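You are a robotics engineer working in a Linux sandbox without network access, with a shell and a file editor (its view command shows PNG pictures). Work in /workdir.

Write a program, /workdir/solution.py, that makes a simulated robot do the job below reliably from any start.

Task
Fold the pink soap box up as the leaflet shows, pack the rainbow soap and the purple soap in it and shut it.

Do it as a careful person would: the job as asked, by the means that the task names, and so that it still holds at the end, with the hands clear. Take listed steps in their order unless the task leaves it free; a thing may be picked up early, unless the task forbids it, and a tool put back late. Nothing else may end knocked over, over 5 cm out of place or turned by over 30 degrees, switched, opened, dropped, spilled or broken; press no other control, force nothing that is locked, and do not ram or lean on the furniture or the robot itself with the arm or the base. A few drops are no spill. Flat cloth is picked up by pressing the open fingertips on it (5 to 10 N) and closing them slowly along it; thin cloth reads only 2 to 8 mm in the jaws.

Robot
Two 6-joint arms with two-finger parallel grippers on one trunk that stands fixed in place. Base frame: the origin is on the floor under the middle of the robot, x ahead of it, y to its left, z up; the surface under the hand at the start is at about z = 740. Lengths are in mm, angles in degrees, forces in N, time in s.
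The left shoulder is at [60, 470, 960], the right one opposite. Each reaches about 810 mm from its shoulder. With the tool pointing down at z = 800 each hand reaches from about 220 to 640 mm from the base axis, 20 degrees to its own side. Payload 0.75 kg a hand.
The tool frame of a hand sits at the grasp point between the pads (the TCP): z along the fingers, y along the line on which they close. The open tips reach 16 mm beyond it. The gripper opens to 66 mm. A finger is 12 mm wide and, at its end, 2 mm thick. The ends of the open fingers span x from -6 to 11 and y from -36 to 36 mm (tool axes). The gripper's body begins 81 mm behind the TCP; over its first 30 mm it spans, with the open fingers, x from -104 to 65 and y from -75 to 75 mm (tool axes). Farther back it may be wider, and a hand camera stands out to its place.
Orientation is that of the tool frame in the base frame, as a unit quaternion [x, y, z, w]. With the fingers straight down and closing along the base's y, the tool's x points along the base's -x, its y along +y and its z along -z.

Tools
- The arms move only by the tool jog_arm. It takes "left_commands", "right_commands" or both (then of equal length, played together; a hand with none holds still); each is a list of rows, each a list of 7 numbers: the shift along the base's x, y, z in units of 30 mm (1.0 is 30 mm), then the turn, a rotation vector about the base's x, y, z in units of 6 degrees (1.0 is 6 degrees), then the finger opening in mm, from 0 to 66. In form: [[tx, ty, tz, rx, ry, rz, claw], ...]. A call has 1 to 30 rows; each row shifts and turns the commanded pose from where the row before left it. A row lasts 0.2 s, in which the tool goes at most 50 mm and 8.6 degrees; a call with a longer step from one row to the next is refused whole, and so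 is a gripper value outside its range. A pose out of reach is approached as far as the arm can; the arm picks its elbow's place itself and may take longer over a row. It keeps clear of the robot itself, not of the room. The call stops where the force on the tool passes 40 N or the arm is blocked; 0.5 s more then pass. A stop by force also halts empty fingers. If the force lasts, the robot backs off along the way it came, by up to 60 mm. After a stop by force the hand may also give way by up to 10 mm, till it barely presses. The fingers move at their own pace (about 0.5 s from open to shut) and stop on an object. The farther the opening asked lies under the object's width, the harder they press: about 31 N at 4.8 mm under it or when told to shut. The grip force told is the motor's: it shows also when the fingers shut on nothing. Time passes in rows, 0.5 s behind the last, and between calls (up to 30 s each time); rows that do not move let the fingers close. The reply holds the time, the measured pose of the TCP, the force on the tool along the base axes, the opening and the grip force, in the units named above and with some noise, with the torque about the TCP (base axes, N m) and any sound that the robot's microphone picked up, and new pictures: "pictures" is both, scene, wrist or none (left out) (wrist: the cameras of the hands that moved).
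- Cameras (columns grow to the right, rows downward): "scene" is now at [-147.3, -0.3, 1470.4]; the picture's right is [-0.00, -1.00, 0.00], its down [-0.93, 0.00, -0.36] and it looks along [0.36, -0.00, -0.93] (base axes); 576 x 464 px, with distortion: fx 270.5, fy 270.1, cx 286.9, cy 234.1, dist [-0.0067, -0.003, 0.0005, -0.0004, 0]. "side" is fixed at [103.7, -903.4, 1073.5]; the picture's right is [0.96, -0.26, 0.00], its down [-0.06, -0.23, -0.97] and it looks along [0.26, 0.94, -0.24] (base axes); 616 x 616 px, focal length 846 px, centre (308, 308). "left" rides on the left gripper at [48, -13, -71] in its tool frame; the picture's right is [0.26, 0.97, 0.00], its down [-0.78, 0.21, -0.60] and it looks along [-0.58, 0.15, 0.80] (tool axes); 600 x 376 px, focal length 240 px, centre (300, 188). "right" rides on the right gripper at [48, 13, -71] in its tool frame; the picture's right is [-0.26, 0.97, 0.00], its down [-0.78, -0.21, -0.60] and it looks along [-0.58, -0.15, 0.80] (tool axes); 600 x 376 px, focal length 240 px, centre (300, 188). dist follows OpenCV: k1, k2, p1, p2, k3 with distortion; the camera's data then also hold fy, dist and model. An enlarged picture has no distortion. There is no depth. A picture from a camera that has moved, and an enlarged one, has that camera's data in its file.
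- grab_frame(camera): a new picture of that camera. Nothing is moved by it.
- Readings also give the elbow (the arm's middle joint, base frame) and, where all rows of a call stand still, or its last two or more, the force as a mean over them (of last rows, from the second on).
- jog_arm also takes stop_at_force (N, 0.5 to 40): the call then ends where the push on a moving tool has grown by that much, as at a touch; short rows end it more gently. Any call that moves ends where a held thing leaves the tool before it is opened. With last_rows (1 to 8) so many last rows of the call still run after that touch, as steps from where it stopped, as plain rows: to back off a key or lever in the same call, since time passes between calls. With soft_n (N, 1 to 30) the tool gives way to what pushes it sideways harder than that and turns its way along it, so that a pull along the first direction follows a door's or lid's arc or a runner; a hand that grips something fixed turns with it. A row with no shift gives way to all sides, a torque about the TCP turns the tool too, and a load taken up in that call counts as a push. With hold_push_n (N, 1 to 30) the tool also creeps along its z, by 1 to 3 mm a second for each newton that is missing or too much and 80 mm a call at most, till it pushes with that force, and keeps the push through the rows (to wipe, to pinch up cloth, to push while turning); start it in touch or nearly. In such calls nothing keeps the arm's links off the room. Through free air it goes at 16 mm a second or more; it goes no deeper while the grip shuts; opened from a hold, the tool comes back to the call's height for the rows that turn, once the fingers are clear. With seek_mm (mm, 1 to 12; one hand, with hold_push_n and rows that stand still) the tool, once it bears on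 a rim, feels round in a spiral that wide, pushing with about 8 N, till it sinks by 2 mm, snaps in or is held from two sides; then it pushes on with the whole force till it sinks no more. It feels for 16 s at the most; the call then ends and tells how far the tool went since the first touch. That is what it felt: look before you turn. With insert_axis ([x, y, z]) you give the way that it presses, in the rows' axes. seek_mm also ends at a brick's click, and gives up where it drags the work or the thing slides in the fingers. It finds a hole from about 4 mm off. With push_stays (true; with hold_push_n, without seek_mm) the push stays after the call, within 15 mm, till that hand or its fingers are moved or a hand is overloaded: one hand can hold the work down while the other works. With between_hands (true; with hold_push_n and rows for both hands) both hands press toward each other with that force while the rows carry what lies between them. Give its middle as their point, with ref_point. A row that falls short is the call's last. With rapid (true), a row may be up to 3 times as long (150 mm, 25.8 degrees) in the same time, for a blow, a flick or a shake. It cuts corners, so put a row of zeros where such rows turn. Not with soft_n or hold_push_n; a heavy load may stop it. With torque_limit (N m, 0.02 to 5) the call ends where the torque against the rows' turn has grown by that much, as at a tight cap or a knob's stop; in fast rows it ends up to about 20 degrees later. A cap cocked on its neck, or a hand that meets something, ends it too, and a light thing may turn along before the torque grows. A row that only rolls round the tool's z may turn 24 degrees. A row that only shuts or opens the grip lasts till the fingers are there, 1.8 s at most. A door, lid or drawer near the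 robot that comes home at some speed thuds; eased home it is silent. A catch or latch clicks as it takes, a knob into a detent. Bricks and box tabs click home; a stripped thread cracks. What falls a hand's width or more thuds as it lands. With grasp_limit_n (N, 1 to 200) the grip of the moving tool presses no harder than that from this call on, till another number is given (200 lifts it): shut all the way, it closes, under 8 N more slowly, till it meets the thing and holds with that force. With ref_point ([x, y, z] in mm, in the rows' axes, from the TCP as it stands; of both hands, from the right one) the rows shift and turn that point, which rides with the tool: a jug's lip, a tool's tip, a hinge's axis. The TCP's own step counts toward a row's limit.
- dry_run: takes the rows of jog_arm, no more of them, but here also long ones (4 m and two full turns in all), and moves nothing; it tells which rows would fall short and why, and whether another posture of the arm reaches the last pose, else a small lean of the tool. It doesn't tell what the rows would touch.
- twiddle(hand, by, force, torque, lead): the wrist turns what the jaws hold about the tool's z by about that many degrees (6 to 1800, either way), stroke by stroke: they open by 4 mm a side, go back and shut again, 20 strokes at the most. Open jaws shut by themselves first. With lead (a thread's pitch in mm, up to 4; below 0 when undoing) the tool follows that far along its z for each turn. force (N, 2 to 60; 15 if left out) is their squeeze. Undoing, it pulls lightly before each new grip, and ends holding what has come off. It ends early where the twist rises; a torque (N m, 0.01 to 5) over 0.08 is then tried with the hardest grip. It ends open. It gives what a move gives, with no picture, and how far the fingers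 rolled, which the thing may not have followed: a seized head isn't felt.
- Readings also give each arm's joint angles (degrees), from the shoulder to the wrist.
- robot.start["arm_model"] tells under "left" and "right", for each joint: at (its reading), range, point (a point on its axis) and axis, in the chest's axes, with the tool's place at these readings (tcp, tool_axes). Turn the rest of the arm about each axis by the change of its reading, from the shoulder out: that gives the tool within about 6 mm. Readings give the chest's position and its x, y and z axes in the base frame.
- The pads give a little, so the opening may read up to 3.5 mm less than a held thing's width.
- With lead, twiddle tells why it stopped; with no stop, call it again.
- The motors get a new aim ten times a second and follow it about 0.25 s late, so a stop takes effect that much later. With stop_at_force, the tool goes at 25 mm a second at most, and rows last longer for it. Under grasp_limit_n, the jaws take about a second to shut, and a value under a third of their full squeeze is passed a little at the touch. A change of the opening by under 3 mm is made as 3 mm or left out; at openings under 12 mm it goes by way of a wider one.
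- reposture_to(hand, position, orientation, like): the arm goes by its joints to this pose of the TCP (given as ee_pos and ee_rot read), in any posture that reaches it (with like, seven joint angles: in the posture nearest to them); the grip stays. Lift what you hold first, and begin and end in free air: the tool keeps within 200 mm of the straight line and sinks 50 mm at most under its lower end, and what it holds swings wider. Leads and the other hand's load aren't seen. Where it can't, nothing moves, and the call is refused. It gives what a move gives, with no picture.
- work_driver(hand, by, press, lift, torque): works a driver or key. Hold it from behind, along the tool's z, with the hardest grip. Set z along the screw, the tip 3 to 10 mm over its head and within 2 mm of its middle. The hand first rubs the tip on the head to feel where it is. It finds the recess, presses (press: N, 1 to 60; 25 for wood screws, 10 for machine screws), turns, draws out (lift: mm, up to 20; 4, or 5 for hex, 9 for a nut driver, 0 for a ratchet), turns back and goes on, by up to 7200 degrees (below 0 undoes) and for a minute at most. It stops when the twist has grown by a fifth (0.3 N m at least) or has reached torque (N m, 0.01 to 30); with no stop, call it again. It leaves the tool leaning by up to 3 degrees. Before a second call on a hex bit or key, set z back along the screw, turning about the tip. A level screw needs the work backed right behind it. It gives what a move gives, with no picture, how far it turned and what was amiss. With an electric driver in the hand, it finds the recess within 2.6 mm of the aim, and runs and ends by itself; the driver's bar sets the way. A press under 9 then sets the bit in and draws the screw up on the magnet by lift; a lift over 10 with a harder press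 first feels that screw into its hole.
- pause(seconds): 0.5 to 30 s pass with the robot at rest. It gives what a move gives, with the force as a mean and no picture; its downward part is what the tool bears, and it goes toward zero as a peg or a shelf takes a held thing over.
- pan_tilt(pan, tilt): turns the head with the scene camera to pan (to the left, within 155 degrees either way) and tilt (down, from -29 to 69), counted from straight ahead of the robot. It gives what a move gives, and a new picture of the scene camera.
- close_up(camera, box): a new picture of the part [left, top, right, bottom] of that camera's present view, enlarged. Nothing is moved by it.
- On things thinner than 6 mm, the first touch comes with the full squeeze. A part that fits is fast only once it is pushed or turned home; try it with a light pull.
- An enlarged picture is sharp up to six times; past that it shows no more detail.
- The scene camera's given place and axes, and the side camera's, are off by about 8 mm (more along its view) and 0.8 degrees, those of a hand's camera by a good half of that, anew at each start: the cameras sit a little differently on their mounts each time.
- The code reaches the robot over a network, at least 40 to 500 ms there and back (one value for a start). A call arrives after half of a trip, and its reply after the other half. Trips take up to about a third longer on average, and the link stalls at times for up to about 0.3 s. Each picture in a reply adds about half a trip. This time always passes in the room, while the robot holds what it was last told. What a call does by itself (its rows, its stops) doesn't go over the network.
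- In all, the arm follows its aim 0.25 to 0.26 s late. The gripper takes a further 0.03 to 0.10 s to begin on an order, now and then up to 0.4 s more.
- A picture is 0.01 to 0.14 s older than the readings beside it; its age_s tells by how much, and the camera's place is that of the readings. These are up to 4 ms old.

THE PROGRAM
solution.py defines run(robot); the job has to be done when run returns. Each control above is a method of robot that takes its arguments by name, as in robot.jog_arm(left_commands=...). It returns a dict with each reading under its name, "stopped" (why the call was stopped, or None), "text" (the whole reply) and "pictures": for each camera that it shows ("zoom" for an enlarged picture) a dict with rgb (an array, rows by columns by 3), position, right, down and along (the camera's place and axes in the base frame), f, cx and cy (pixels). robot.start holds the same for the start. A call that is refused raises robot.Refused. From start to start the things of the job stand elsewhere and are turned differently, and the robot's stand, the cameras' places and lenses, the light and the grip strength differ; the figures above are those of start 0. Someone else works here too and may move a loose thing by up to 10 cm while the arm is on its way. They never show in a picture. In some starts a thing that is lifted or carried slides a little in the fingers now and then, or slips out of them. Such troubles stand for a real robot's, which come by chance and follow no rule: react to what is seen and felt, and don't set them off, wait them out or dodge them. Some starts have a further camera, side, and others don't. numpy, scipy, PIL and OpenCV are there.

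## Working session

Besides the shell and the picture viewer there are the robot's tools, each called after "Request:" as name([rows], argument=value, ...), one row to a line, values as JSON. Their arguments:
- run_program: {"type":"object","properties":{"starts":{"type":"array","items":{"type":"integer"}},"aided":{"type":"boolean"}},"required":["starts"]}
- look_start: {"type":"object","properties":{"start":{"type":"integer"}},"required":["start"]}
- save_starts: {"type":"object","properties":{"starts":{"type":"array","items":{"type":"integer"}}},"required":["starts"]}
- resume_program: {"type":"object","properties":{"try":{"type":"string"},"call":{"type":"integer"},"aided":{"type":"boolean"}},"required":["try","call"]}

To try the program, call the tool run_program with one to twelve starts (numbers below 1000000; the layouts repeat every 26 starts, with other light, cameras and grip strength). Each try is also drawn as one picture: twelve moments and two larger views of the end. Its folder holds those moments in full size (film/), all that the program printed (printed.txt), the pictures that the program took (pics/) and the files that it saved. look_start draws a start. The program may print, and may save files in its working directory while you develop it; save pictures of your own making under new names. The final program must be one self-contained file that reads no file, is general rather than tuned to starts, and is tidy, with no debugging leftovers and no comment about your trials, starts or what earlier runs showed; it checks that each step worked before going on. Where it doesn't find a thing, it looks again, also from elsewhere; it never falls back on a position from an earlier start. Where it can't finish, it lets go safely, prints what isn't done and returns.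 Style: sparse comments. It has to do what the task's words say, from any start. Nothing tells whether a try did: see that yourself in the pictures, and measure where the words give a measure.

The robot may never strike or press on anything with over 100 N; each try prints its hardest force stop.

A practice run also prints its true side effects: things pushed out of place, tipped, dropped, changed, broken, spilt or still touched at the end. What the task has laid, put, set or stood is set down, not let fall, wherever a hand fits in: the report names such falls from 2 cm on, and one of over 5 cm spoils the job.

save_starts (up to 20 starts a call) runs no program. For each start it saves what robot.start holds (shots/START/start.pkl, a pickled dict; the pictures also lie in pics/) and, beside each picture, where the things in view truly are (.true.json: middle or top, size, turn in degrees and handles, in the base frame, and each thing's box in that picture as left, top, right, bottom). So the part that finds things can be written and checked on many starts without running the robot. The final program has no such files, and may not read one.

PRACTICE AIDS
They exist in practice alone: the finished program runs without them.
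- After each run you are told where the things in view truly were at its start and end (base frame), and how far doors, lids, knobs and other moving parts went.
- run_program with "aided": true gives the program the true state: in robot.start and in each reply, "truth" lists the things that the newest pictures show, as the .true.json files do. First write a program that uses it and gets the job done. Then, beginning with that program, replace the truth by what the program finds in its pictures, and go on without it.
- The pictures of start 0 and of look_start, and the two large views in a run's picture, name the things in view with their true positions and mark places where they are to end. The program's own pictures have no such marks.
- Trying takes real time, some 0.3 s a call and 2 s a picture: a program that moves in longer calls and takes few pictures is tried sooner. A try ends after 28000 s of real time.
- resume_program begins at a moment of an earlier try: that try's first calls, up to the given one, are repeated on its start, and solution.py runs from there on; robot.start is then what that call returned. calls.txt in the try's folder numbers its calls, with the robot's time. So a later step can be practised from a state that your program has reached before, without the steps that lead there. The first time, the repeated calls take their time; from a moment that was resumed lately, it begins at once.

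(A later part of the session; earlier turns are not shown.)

```bash
cd /workdir && wc -l src/*.py && cat src/f_job.py
```

```text
   495 src/a_core.py
   118 src/b_card.py
   300 src/c_vision.py
    61 src/d_calib.py
   243 src/e_plan.py
   701 src/f_job.py
    11 src/g_run.py
  1929 total


ROLLS = (90, -90)
SOAP_PLACES = {"rainbow soap": -35, "purple soap": 35}
CARRY_HEIGHT = 58
SOAP_GRIPS = list(product((0, 14, 27), (0, 180)))
# Front wall: way of one finger (outward, up, lean) that bends its top over, and of both fingers that roll it in.
BEND = [(73, 0, 12), (71.5, 8, 8), (70, 15, 3), (66, 23, -4), (60, 27, -8), (51, 29, -6), (38, 29, 3), (26, 27, 10)]
ROLL_IN = [((66, 57), (38, 75)), ((62, 31), (34, 51)), ((42, 30), (14, 51)), ((28, 30), (0, 51)), ((17, 30), (-11, 51)),
           ((7, 28), (-20, 49)), ((4, 26), (-24, 44)), ((3, 23), (-24, 37)), ((3, 20), (-23, 30)), ((2, 17), (-21, 23)),
           ((2, 12), (-20, 16)), ((2, 9), (-19, 11))]
# Lid flap: outer finger, inner finger, force.
LEVER = [(38, 3, -18, 28, 0, 0), (14, 3, -42, 28, -3, 0), (14, 7, -42, 18, -8, -1), (15, 12, -40, 8, -8, -5),
         (13, 14, -38, 3, -8, -14), (6, 18, -38, 3, -6, -18)]
# Lid: back wall's angle, lid's angle, how far below its edge the leading finger bears, the hand's lean.
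LIFT_LID = [(4, 9, 18, 36), (14, 10, 17, 38), (30, 10, 15, 38), (50, 10, 13, 38), (70, 10, 12, 38), (90, 12, 12, 38), (89, 20, 38, 38)]
TIP_LID = [(89, 20, 38, 38), (89, 34, 38, 38), (89, 48, 38, 38), (89, 63, 38, 38)]
LID_IN, LID_SHUT = (89, 78, 38, 30), (89, 91, 36, 22)
# Tucking: way (y, z) of the fingers whose flank takes the flap's edge along, and their force.
TUCK = [(-59, 59, 1, 0), (-54, 54, 3, -2), (-48, 50, 4, -2), (-42, 47, 5, -1)]


def ear_grip(name, angle, flip, rise=0):
    panel = PANELS[name]
    up, out = PANELS[panel.parent].out, panel.out
    axes = turn(cross(out, up), 15) @ np.c_[-flip * out, flip * cross(up, out), -up]
    return panel_frames(ORIGIN, {name: angle, panel.parent: 83})[name] * Pose(panel.crease + 33 * out + (2.5 + rise) * up, axes)


def front_wall(*angles):
    return dict(zip(("front wall", "wall top", "inner wall"), angles))


def soap_grip(lean, roll):
    return Pose((0, 0, -12), aim(0, lean, roll))


def soap_place(x, yaw):
    return Pose((x, 5, CARD + SOAP[2]), turn(UP, yaw))


def behind_lid(box, roll):
    return Crease(box, "back wall", roll, 0, lean=36)


def on_lid(crease, wall, lid, below, lean):
    """One finger bears on the lid and the other hangs behind the back wall. Gives pose, opening and the direction into the lid."""
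    along, outside = vec(cosd(wall + lid), sind(wall + lid)), vec(sind(wall + lid), -cosd(wall + lid))
    edge = vec(0, CARD / 2) + 36.1 * vec(cosd(wall), sind(wall)) + 94 * along + CARD / 2 * outside
    across, flank = vec(cosd(lean), -sind(lean)), vec(sind(lean - 24), cosd(lean - 24))
    end = edge - below * (flank if flank @ outside < 0 else along) + 2 * across * (across @ outside > 0)
    return *crease.straddle(end + np.clip((end[1] - 12) / sind(lean), 0.01, 64) * across, end), crease.vector(*-outside)


ASIDE = Pose((-50, 0, 0))  # brings the end of the box out from behind the fingers
ON_SOAPS = Pose((0, -8, CARD + SOAP[2] + 2.5), aim(90, 32, 180))


def at_front(y, z, roll):
    return Pose((0, y, z), aim(90, 28, roll))


class Job:
    def __init__(self, robot):
        self.robot, self.rig = robot, Rig(robot)
        self.planner = Planner(self.rig)
        self.box, self.angles, self.soaps, self.packed = flat_pose(350, 100, 0), {}, {}, set()
        self.scene_error, self.done, self.states = np.zeros(3), [], [{}]
        self.held_at = self.in_hand = None

    # Looking

    def survey(self):
        """Finds the box from the head, in whichever of its possible states explains the picture best, and the soaps."""
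        view, fits = self.rig.overview(), []
        view.pose.p -= self.scene_error
        for state in self.states:
            angles = {**self.angles, **state}
            if rough := find_box(view, angles, self.box, 60 if self.angles else 180):
                box, bent, _, _ = fit_box(view, rough, angles, vec(10, 10, 1, 0.1, 0.1, 5), state, (8, 5, 3))
                fits.append((explained(view, box, bent), box, {name: max(0, bent[name]) for name in state}))
        if not fits:
            raise Failed("the box isn't seen")
        if len(fits) > 1: LOG("states", [(f[0], *f[2].values()) for f in fits])  #DEV
        _, box, state = max(fits, key=lambda fit: fit[0])
        self.box = flat_pose(*box.p[:2], box.yaw)
        self.angles.update(state)
        seen = {name: soap for name in SOAP_PLACES if (soap := find_soap(view, name, Pose((400, -50, TABLE + 27)), 450))}
        self.soaps.update(seen)
        self.packed = (self.packed - set(seen)) | {name for name in seen if self.lies_right(seen[name])}
        on_table = self.rig.room.on_table if self.done else self.box(card_points({}))
        self.rig.room = Room(view, self.box, self.angles, seen.values(), on_table)
        TRUTH("survey", None, self.box)  #DEV

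    def prepare(self):
        self.scene_error = np.zeros(3)
        self.survey()
        before = self.box
        calibrated = calibrate(self.rig, before)
        self.scene_error = before.p - calibrated.p
        self.survey()
        if np.abs(calibrated.to(self.box) * (1, 1, 1, 0, 0, 100)).max() > 6:
            raise Failed("the blank moved while it was measured")
        self.box = calibrated

    def sight(self, arm, states):
        """The box's pose by the hand's camera, and the creases named in the state that fits best; None if none fits."""
        view, fits = self.rig.look(arm), []
        if self.in_hand:
            view.hide_soap(arm.pose * self.in_hand)
        for state in states:
            if found := track_box(view, self.box, {**self.angles, **state}, state):
                box, angles = found
                fits.append((explained(view, box, angles), flat_pose(*box.p[:2], box.yaw), {name: max(0, angles[name]) for name in state}))
        box, angles = max(fits, key=lambda fit: fit[0])[1:] if fits else (self.box, states[0]); LOG("locate", arm.name, FITS[-2:], self.box.to(box)[:2], angles, [(f[0], *f[2].values()) for f in fits] if len(fits) > 1 else ""); TRUTH("", None, box); KEEP(view, box, {**self.angles, **angles})  #DEV
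        return max(fits, key=lambda fit: fit[0])[1:] if fits else None

    def locate(self, arm, *states):
        found, here = self.sight(arm, states or [{}]), arm.target
        if found is None:
            self.rig.move(arm, here.shifted(0, 0, 55))
            found = self.sight(arm, states or [{}])
            self.rig.move(arm, here)
        if found is None:
            raise Failed("the box isn't where it was expected")
        self.box, angles = found
        self.angles.update(angles)

    # Holding and moving the box

    def hold(self, arm, hold):
        if self.held_at is None:
            self.rig.travel(arm, self.box * hold.shifted(0, 0, 70), claw=40)
            seen, before = self.sight(arm, [{}]), self.box
            if not seen or np.linalg.norm(seen[0].p - before.p) > 14:
                self.locate(self.rig.other(arm))
                if np.linalg.norm(self.box.p - before.p) > 10:
                    raise Failed("the box has moved")
                seen = [self.box]
            pose = seen[0] * hold
        elif np.allclose(self.held_at.p, hold.p):
            return
        else:
            pose = arm.target.shifted(self.box.R @ (hold.p - self.held_at.p))
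            self.let_go(arm, 20)
        self.rig.move(arm, pose.shifted(0, 0, 15), speed=15, claw=0, free=True)
        self.held_at = hold
        self.rig.press(arm, pose, 31)

    def let_go(self, arm, rise=70):
        pose, self.held_at = arm.target, None
        self.rig.send({arm: arm.stay(3, load=NO_FORCE) + arm.rows([pose.shifted(0, 0, 8), pose.shifted(0, 0, rise)], 20)})

    def set_to(self, arm, hover, opening, hold, *creases):
        """Brings the worker over its work and the helper down on the box. Measures creases that were begun before."""
        self.rig.travel(arm, self.box * hover, claw=opening)
        if self.held_at is None:
            self.locate(arm, {name: self.angles[name] for name in creases if name in self.angles})
        self.hold(self.rig.other(arm), hold)
        self.locate(arm)

    def drag(self, handle, path):
        rig, arms = self.rig, handle.arms
        if len(arms) == 1:
            rig.park(rig.other(arms[0]))
        for arm, pose in zip(arms, handle.poses(self.box, 65)):
            rig.travel(arm, pose, claw=30)
        self.locate(arms[0])
        if np.linalg.norm(self.box.p - path[0].p) > 25:
            return
        rig.move_together(arms, [handle.poses(self.box, 10)], 15)
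        rig.move_together(arms, [handle.poses(self.box)], 3, DRAG_FORCE)
        rig.move_together(arms, [handle.poses(box) for box in path[1:]], 10)
        LOG("dragged", [arm.pose.p - arm.target.p for arm in arms])  #DEV
        rig.move_together(arms, [handle.poses(path[-1], height) for height in (4, 65)], 15, NO_FORCE)
        self.survey()

    def carry(self, grip, path):
        rig, arm = self.rig, grip.arm
        rig.park(rig.other(arm))
        above = grip.pose.shifted(0, 0, 30) * Pose((0, 0, -35))
        rig.travel(arm, self.box * above, claw=30)
        self.locate(arm)
        if np.linalg.norm(self.box.p - path[0].p) > 25:
            return
        start = self.box * grip.pose
        rig.send({arm: arm.rows([start * Pose((0, 0, -24))], 15) + arm.rows([start], 6) + arm.stay(4, claw=0)})
        LOG("carry", arm.width)  #DEV
        if arm.width < 0.9:
            raise Failed("the hand missed the wall")
        rig.move(arm, *[box * grip.pose for box in path[1:]], speed=12)
        self.box = path[-1]
        rig.send({arm: arm.stay(2, claw=30) + arm.rows([self.box * grip.pose * Pose((0, 0, -24)), self.box * above], 15)})
        self.locate(arm)

    # Folding

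    def pry(self, arm, crease, push, radius, angle):
        """Lifts a flat panel by friction on its cut edge and keeps it up until the crease has taken a set."""
        rig, holder, length, low = self.rig, self.rig.other(arm), crease.length, 2 * sind(crease.lean)
        height, holding_down = radius * sind(angle), holder.load
        rig.move(arm, crease.pose(length + 6, 9), speed=12, claw=crease.opening, free=True)
        rig.move(arm, crease.pose(length + 5, low), speed=3, load=-9 * UP)
        LOG("table", crease.place(arm) - (length, 0), arm.force)  #DEV
        rig.move(arm, crease.pose(length, low), speed=1.5, load=crease.vector(-5, -8))
        for share in (0.65, 1):
            rig.send({arm: arm.stay(2, load=crease.vector(-share * push, -7)),
                      holder: holder.stay(2, load=crease.vector(0.5 * share * push, holder.load[2]))})
            rig.bear_down(holder, 31)
        LOG("pressed", crease.place(arm) - (length, 0), arm.force); TRUTH("", arm.name)  #DEV
        for z in np.arange(0.25, 2.3, 0.15) * height:
            a = np.degrees(np.arcsin(min(z, crease.place(arm)[1] + 5, height) / radius))
            force = crease.vector(-push * cosd(a) - 3 * sind(a), 3 * cosd(a) - push * sind(a))
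            rig.move(arm, crease.pose(length - radius * (1 - cosd(a)), low + z), load=force)
            MORE(crease.place(arm) - (length, 0), round(crease.out @ arm.force))  #DEV
            if crease.place(arm)[1] > 0.92 * height:
                break
        self.robot.pause(seconds=2)
        LOG("pried", crease.place(arm) - (length, 0), height); TRUTH("", arm.name)  #DEV
        rows = arm.rows([crease.pose(length + 2, 0.6 * height)], 3, load=NO_FORCE)
        rig.send({arm: rows + arm.rows([crease.pose(length + 9, 8)], 6), holder: holder.stay(3, load=holding_down)})

    def overfold(self, arm, crease, angle, seconds, force=4):
        """Gets under a panel that stands a little open, and folds it far over for a while."""
        rig, length, radius = self.rig, crease.length, 0.67 * crease.length
        rig.move(arm, crease.pose(length + 8, 8), speed=12, claw=crease.opening)
        rig.move(arm, crease.pose(length + 4, 0), speed=6, load=-2 * UP)
        rows = []
        for a in np.r_[12:min(angle, 90):7, 90:angle:8, angle]:
            z = np.clip(length * sind(a) - 5 - 0.1 * a, 0, radius) if a < 90 else CARD / 2 * (1 - cosd(a)) + radius * sind(a)
            load = force * crease.vector(-sind(max(a, 90)), cosd(max(a, 90)))
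            rows += arm.rows([crease.pose(crease.touching(a, z), z)], 6, load=load)
        rig.send({arm: rows})
        if angle < 90:
            LOG("swing", crease.place(arm) - (crease.touching(a, z), z)); TRUTH("", arm.name)  #DEV
            rig.urge(arm, -crease.out, 1.5)
        self.robot.pause(seconds=seconds)
        LOG("over", crease.place(arm) - (crease.touching(a, z), z)); TRUTH("", arm.name)  #DEV

    def fold_part(self, name, opening, spots):
        ways = {}
        for roll in ROLLS:
            wide, crease = Crease(ORIGIN, name, roll, 40), Crease(ORIGIN, name, roll, opening)
            length = crease.length
            ways[roll] = [(wide.pose(length + 12, 60), 40, NO_FORCE), (wide.pose(length + 3, 0), 40, wide.vector(-16, 4.5)),
                          (wide.pose(length - 6, 20), 40, wide.vector(-15, -3)), (crease.pose(0, 22), opening, crease.vector(-10, 0)),
                          (crease.pose(-17, 15), opening, NO_FORCE), (crease.pose(-15, length + 35), opening, NO_FORCE)]
        return Part(ways, spots)

    def fold_up(self, arm, name, roll, hold, opening, angle, seconds, enough):
        length, pries, folds = PANELS[name].length, 0, 0
        hover = Crease(ORIGIN, name, roll, 40).pose(length + 12, 60)
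        self.set_to(arm, hover, 40, hold, name)
        while self.angles.setdefault(name, 0) < enough - max(folds - 1, 0):
            if max(pries, folds) == 4:
                raise Failed(f"the {name} doesn't stay up")
            if folds:
                self.rig.travel(arm, self.box * hover, claw=40)
            if self.angles[name] < 9:
                self.pry(arm, Crease(self.box, name, roll, 40), 16 + 2 * pries, length, 35 if length > 30 else 45)
                self.rig.move(arm, self.box * hover, free=True)
                self.locate(arm, {name: 12})
                pries += 1
            else:
                crease = Crease(self.box, name, roll, opening)
                self.overfold(arm, crease, angle + 3 * folds, seconds)
                self.rig.move(arm, crease.pose(-0.3 * length, length), crease.pose(0, length + 20), crease.pose(-15, length + 35),
                              speed=10, load=NO_FORCE)
                self.locate(arm, {name: 0.58 * angle})
                folds += 1

    def fold_ear(self, arm, name, flip):
        """Takes the ear by its faces and turns it about its crease, which also keeps the side upright."""
        rig = self.rig
        at = lambda angle, rise=0: self.box * ear_grip(name, angle, flip, rise)
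        rig.travel(arm, at(self.angles.get(name, 0), 50), claw=26)
        self.locate(arm, {name: self.angles[name]} if name in self.angles else {})
< truncated lines 287-432 >
...112, 96), 40, crease.vector(-8, -5)),
                          *[(*flap(ORIGIN, roll).straddle(step[:2], step[2:4]), crease.vector(*step[4:])) for step in LEVER[1::2]]]

        def perform(arm, chosen):
            (roll, hold), = chosen
            self.set_to(arm, ways[roll][0][0], 40, hold, "lid flap")
            reach = 4.0
            for _ in range(4):
                if self.angles.setdefault("lid flap", 0) < 25:
                    self.pry(arm, lid(self.box, roll), 9, 125, 50)
                self.lever_flap(arm, flap(self.box, roll), reach)
                self.angles.update({"back wall": 6, "lid": 8})
                self.locate(arm, {"lid flap": 58})
                if self.angles["lid flap"] > 54:
                    return
                reach -= min(5, (60 - self.angles["lid flap"]) / 2)
            raise Failed("the lid flap doesn't stay up")

        return Stage("lid flap", [Part(ways, product((0, -22, 22), (15, 5, 25)))], {"lid flap": 60}, perform)

    def lever_flap(self, arm, crease, reach):
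        """One finger presses the lid down while the other bends the flap up behind it."""
        rig, again = self.rig, self.angles["lid flap"] >= 25
        steps = np.array([(26, 45, -36, 45, 0, 0), (24, 14, -38, 10, 0, 0), *LEVER[-2:]] if again else LEVER, float)
        steps = np.r_[steps, [(reach, 20, -38, 3, -4, -18)]]
        pose, opening = crease.straddle(steps[0, :2], steps[0, 2:4])
        rig.move(arm, pose, speed=8, claw=opening)
        for a, b in zip(steps, steps[1:]):
            rows = []
            for step in np.linspace(a, b, int(np.abs(a - b)[:4].max() / 4) + 2)[1:]:
                pose, opening = crease.straddle(step[:2], step[2:4])
                rows += arm.rows([pose], 10, claw=opening, load=crease.vector(*step[4:]))
            with suppress(Slipped):
                rig.send({arm: rows})
            LOG("lever", b[:4], crease.out @ (arm.pose.p - pose.p), arm.pose.p[2] - pose.p[2], arm.width - opening); TRUTH("", arm.name)  #DEV
        self.robot.pause(seconds=4)
        rig.move(arm, arm.target.shifted(0, 0, 15), crease.pose(0, 70), speed=10, claw=40, load=NO_FORCE)

    # Packing and shutting

    def choose_grip(self, name):
        """The easiest arm and grip for a soap, with the hand's poses for taking and for laying it."""
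        options = []
        for arm, (lean, roll), half_turn, yaw in product(self.rig.arms, SOAP_GRIPS, (0, 180), (90, -90)):
            grip = Pose((0, 0, 0), turn(UP, half_turn)) * soap_grip(lean, roll)
            place = soap_place(SOAP_PLACES[name], yaw) * soap_grip(lean, roll)
            take = self.soaps[name] * grip
            way = take.to(self.box * place)
            keys = [(take.step(k * way).shifted(0, 0, 45 - TABLE), 66, NO_FORCE) for k in np.linspace(0, 1, 7)]
            turning = np.linalg.norm(way[3:])
            if turning < 2.7:
                effort = self.planner.hardest(arm, np.zeros((1, 3)), keys, 1.3)[0]
                options.append((effort + turning / 30 + lean / (700 if roll else 150), arm, grip, place))
        cost, *choice = min(options, key=lambda option: option[0])
        if not np.isfinite(cost):
            raise Failed(f"the {name} is out of reach")
        LOG("grip", cost, choice[0].name, np.degrees(np.arccos(-choice[1].R[2, 2])), np.degrees((self.soaps[name] * choice[1]).to(self.box * choice[2])[5]))  #DEV
        return choice

    def pack(self, name):
        rig = self.rig
        if name not in self.soaps:
            raise Failed(f"the {name} isn't seen")
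        arm, grip, place = self.choose_grip(name)
        rig.park(rig.other(arm))
        for _ in range(3):
            rig.travel(arm, self.soaps[name] * grip.shifted(0, 0, 15) * Pose((0, 0, -60)), claw=66)
            before, found = self.soaps[name], find_soap(rig.look(arm), name, self.soaps[name], 110)
            if found is None:
                raise Failed(f"the {name} isn't where it was seen")
            if abs(wrap(found.yaw - before.yaw)) > 90:
                found = found * Pose((0, 0, 0), turn(UP, 180))
            self.soaps[name] = found
            if np.linalg.norm(found.p - before.p) < 20:
                break
        SOAPLOG(name, found)  #DEV
        take = self.soaps[name] * grip
        rig.move(arm, take.shifted(0, 0, 25), speed=15, free=True)
        rig.send({arm: arm.rows([take], 5) + arm.stay(4, claw=0)})
        LOG("soap grip", arm.width)  #DEV
        if not 45 < arm.width < 54:
            raise Failed(f"the hand missed the {name}")
        self.in_hand = grip.inv()
        rig.move(arm, take.shifted(0, 0, CARRY_HEIGHT), speed=15, free=True)
        try:
            self.bring(arm, place)
        except Slipped:
            raise
        except Failed:
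            rig.move(arm, take.shifted(0, 0, CARRY_HEIGHT))
            self.lay(arm, take)
            raise
        self.lay(arm, self.box * place)
        found = find_soap(rig.look(arm), name, self.box * place * grip.inv(), 30)
        SOAPLOG(name, found)  #DEV
        if not (found and self.lies_right(found)):
            raise Failed(f"the {name} doesn't lie right in the box")
        self.packed.add(name)

    def bring(self, arm, place):
        """Carries the soap level to its place over the box, and looks whether the box is still there."""
        for _ in range(3):
            before = self.box
            self.rig.move(arm, (before * place).shifted(0, 0, CARRY_HEIGHT), free=True)
            if arm.width < 45:
                raise Slipped("the soap slipped")
            self.locate(arm)
            if np.linalg.norm(self.box.p - before.p) < 12:
                return
        raise Failed("the box keeps moving")

    def lay(self, arm, pose):
        self.rig.move(arm, pose.shifted(0, 0, 42), pose.shifted(0, 0, 8), speed=8)
        self.rig.move(arm, pose.shifted(0, 0, -3), speed=4, load=-3 * UP)
        clear = pose.shifted(0, 0, 25)
        self.rig.send({arm: arm.stay(2, claw=57, load=NO_FORCE) + arm.rows([clear, clear * Pose((0, 0, -50))], 10)})
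        self.in_hand = None

    def lies_right(self, soap):
        corners = (self.box.inv() * soap)(list(product((-32, 32), (-25, 25), [0])))
        return (np.abs(corners[:, :2] - (0, 5)) < (73, 43)).all()

    def push_lid(self, arm, crease, steps, force):
        rows = []
        for a, b in zip(steps, steps[1:]):
            for step in np.linspace(a, b, 5)[1:]:
                pose, opening, inward = on_lid(crease, *step)
                rows += arm.rows([pose], 6, opening, force * inward - 3 * crease.out * (b[0] < 35))
        self.rig.send({arm: rows})
        LOG("lid", steps[-1], self.box.R.T @ (arm.pose.p - pose.p), arm.width); TRUTH("", arm.name)  #DEV

    def raise_lid(self, front, back, roll, back_roll):
        """The back hand pushes the lid over, while the front hand holds the box down and then keeps it from sliding."""
        rig = self.rig
        rig.travel(front, self.box * ON_SOAPS.shifted(0, 0, 60), claw=60)
        self.locate(front)
        box = self.box
        rig.move(front, box * ON_SOAPS.shifted(0, 0, 15), free=True)
        rig.send({front: front.rows([box * ON_SOAPS], 4) + front.stay(4, load=-18 * UP)})
        self.locate(back)
        crease, self.box = behind_lid(self.box, back_roll), box
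        rig.move(back, crease.pose(165, 80), crease.pose(158, 14), claw=0, free=True)
        rig.move(back, crease.pose(145, 4), crease.pose(125, 4), speed=4, load=crease.vector(-3, 0))
        self.push_lid(back, crease, LIFT_LID, 3)
        rig.send({front: front.stay(3, load=NO_FORCE) + front.rows([front.target.shifted(0, 0, 8), Pose(box((0, -60, 55)), front.target.R)], 8)})
        rig.move(front, box * at_front(-72, 50, roll), box * at_front(-68, 25, roll), speed=10, claw=0, free=True)
        rig.move(front, box * at_front(-55, 25, roll), speed=4)
        self.push_lid(back, crease, TIP_LID, 4)
        return crease

    def tuck(self, front, back, crease, roll):
        """The front hand bends the flap in past the wall, and the back hand lowers the lid."""
        rig, rearward = self.rig, self.box.R[:, 1]
        at = lambda y, z: self.box * at_front(y, z, roll)
        rig.move(front, at(-66, 28), speed=6)
        for further in (0, 3, 6):
            rig.move(front, at(-69, 65), speed=6, free=True)
            rig.move(front, at(-65, 61), speed=3, free=True)
            for y, z, push, lift in TUCK:
                rig.move(front, at(y + further * (y > -45), z), speed=3, load=push * rearward + lift * UP)
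                LOG("tuck", self.box.inv()(front.pose.p)[1:], self.box.R.T @ (back.pose.p - back.target.p)); TRUTH("", front.name)  #DEV
            rig.urge(front, rearward, 1)
            rig.move(front, load=front.load + 4 * UP)
            LOG("urged", self.box.inv()(front.pose.p)[1:]); TRUTH("", front.name)  #DEV
            self.push_lid(back, crease, [TIP_LID[-1], LID_IN], 12)
            short = rig.urge(back, -UP, 3)
            LOG("sink", short, self.box.inv()(front.pose.p)[1:], back.force); TRUTH("", front.name)  #DEV
            if short > 4:
                self.push_lid(back, crease, [LID_IN, TIP_LID[-1]], 3)
            rig.move(front, at(-50, 50), at(-66, 52), speed=5, load=NO_FORCE)
            LOG("off", self.box.R.T @ (back.pose.p - back.target.p)); TRUTH("", front.name)  #DEV
            if short <= 4:
                return
        raise Failed("the flap doesn't go in")

    def shut(self, front, roll, back_roll):
        rig, back = self.rig, self.rig.other(front)
        rig.travel(back, behind_lid(self.box, back_roll).pose(90, 125) * ASIDE, claw=64)
        if self.angles["back wall"] + self.angles["lid"] < 160:
            crease = self.raise_lid(front, back, roll, back_roll)
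            self.tuck(front, back, crease, roll)
            rig.move(front, self.box * at_front(-110, 90, roll))
        else:
            self.locate(back)
            crease = behind_lid(self.box, back_roll)
            rig.move(back, on_lid(crease, *LID_IN)[0].shifted(crease.vector(12, 30)), free=True)
        self.push_lid(back, crease, [LID_IN, LID_SHUT], 12)
        short = rig.urge(back, -UP, 0)
        LOG("pressed", short, back.force); TRUTH("", front.name)  #DEV
        self.robot.pause(seconds=5)
        rig.move(back, back.target.shifted(crease.vector(6, 10)), back.target.shifted(crease.vector(20, 80)), speed=8, load=NO_FORCE)
        if short > 5:
            raise Failed("the lid doesn't go down")

    def packing_stage(self):
        places = {(lean, roll, yaw): [(soap_place(x, yaw) * soap_grip(lean, roll), 57, NO_FORCE) for x in SOAP_PLACES.values()]
                  for (lean, roll), yaw in product(SOAP_GRIPS, (90, -90))}
        tucks = {roll: [(ON_SOAPS.shifted(0, 0, 60), 60, NO_FORCE), (ON_SOAPS, 60, -18 * UP), (at_front(-70, 25, roll), 0, NO_FORCE),
                        (at_front(-40, 45, roll), 0, vec(0, 10, 0))] for roll in ROLLS}
        pushes = {}
        for roll in ROLLS:
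            crease = behind_lid(ORIGIN, roll)
            pushes[roll] = [(crease.pose(90, 125) * ASIDE, 64, NO_FORCE), (crease.pose(165, 80), 0, NO_FORCE), (crease.pose(145, 4), 0, NO_FORCE)]
            for step in (*LIFT_LID[::2], TIP_LID[-1], LID_SHUT):
                pose, opening, inward = on_lid(crease, *step)
                pushes[roll].append((pose, opening, 8 * inward))
        nearer = "right" if sum(soap.p[1] - self.box.p[1] for soap in self.soaps.values()) <= 0 else "left"
        states = [{"back wall": wall, "lid": lid} for wall, lid in ((5, 10), (28, 14), (52, 20), (52, 42), (85, 84), (87, 96))]

        def perform(arm, ways):
            for name in sorted(set(SOAP_PLACES) - self.packed):
                self.rig.travel(arm, self.box * ON_SOAPS.shifted(0, 0, 60), claw=66)
                self.locate(arm)
                self.pack(name)
            CHECK("packed", self)  #DEV
            self.shut(arm, ways[1][0], ways[2][0])
            self.robot.pause(seconds=5)
            self.survey()
            if self.angles["back wall"] + self.angles["lid"] < 179:
                raise Failed("the lid doesn't stay shut")

        return Stage("soaps and lid", [Part(places), Part(tucks), Part(pushes, by_helper=True)], {}, perform, states, [nearer])

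    # The whole

    def withdraw(self):
        """Lets go of whatever is held or pressed, and rises clear."""
        for arm in sorted(self.rig.arms, key=lambda arm: arm.load[2] < -10):
            arm.give_in()
            pose, opening = arm.pose, min(66, arm.width + 12) if arm.width > 0.9 else 0
            with suppress(Failed, self.robot.Refused):
                rows = arm.stay(3, claw=opening)
                if pose.p[2] < TABLE + 90:
                    rows += arm.rows([pose * Pose((0, 0, -15)), (pose * Pose((0, 0, -40))).shifted(0, 0, 40)], 10)
                self.rig.send({arm: rows})
        self.held_at = self.in_hand = None

    def persist(self, action):
        for tries_left in range(5, -1, -1):
            try:
                if tries_left < 5:
                    self.survey()
                return action()
            except (Failed, self.robot.Refused) as trouble:
                LOG("TROUBLE", str(trouble)[:200]); TRUTH("", "left"); GIVE_UP()  #DEV
                self.withdraw()
                if not tries_left:
                    raise Failed(str(trouble)) from None

    def advance(self, stages):
        """Slides the box to where one of the stages is easy, and does that one."""
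        for slides in range(8):
            stage, choice, slide = self.planner.plan(stages, self.box, self.angles, 0.05 * slides)
            if choice:
                worker = choice[0]
                helper = self.rig.other(worker)
                self.rig.park(helper)
                self.states = stage.states
                stage.perform(*choice)
                self.states = [{}]
                self.rig.park(worker)
                if self.held_at:
                    self.let_go(helper)
                return stage
            LOG("slide", slide[0].label, [(*b.p[:2], b.yaw) for b in slide[1][::len(slide[1]) - 1]], len(slide[1]))  #DEV
            (self.carry if isinstance(slide[0], Grip) else self.drag)(*slide)
        raise Failed(f"the box can't be brought into place for the {stage.name}")

    def work(self):
        if not self.done:
            self.persist(self.prepare)
            self.done.append("measuring")
            CHECK("ready", self)  #DEV
        hands = "left", "right"
        for group in (lambda: map(self.side_stage, hands), lambda: [self.front_stage()], lambda: map(self.wing_stage, hands),
                      lambda: [self.flap_stage()], lambda: [self.packing_stage()]):
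            while stages := [stage for stage in group() if stage.name not in self.done]:
                self.done.append(self.persist(lambda: self.advance(stages)).name)
                CHECK(self.done[-1].replace(" ", "_"), self)  #DEV
```

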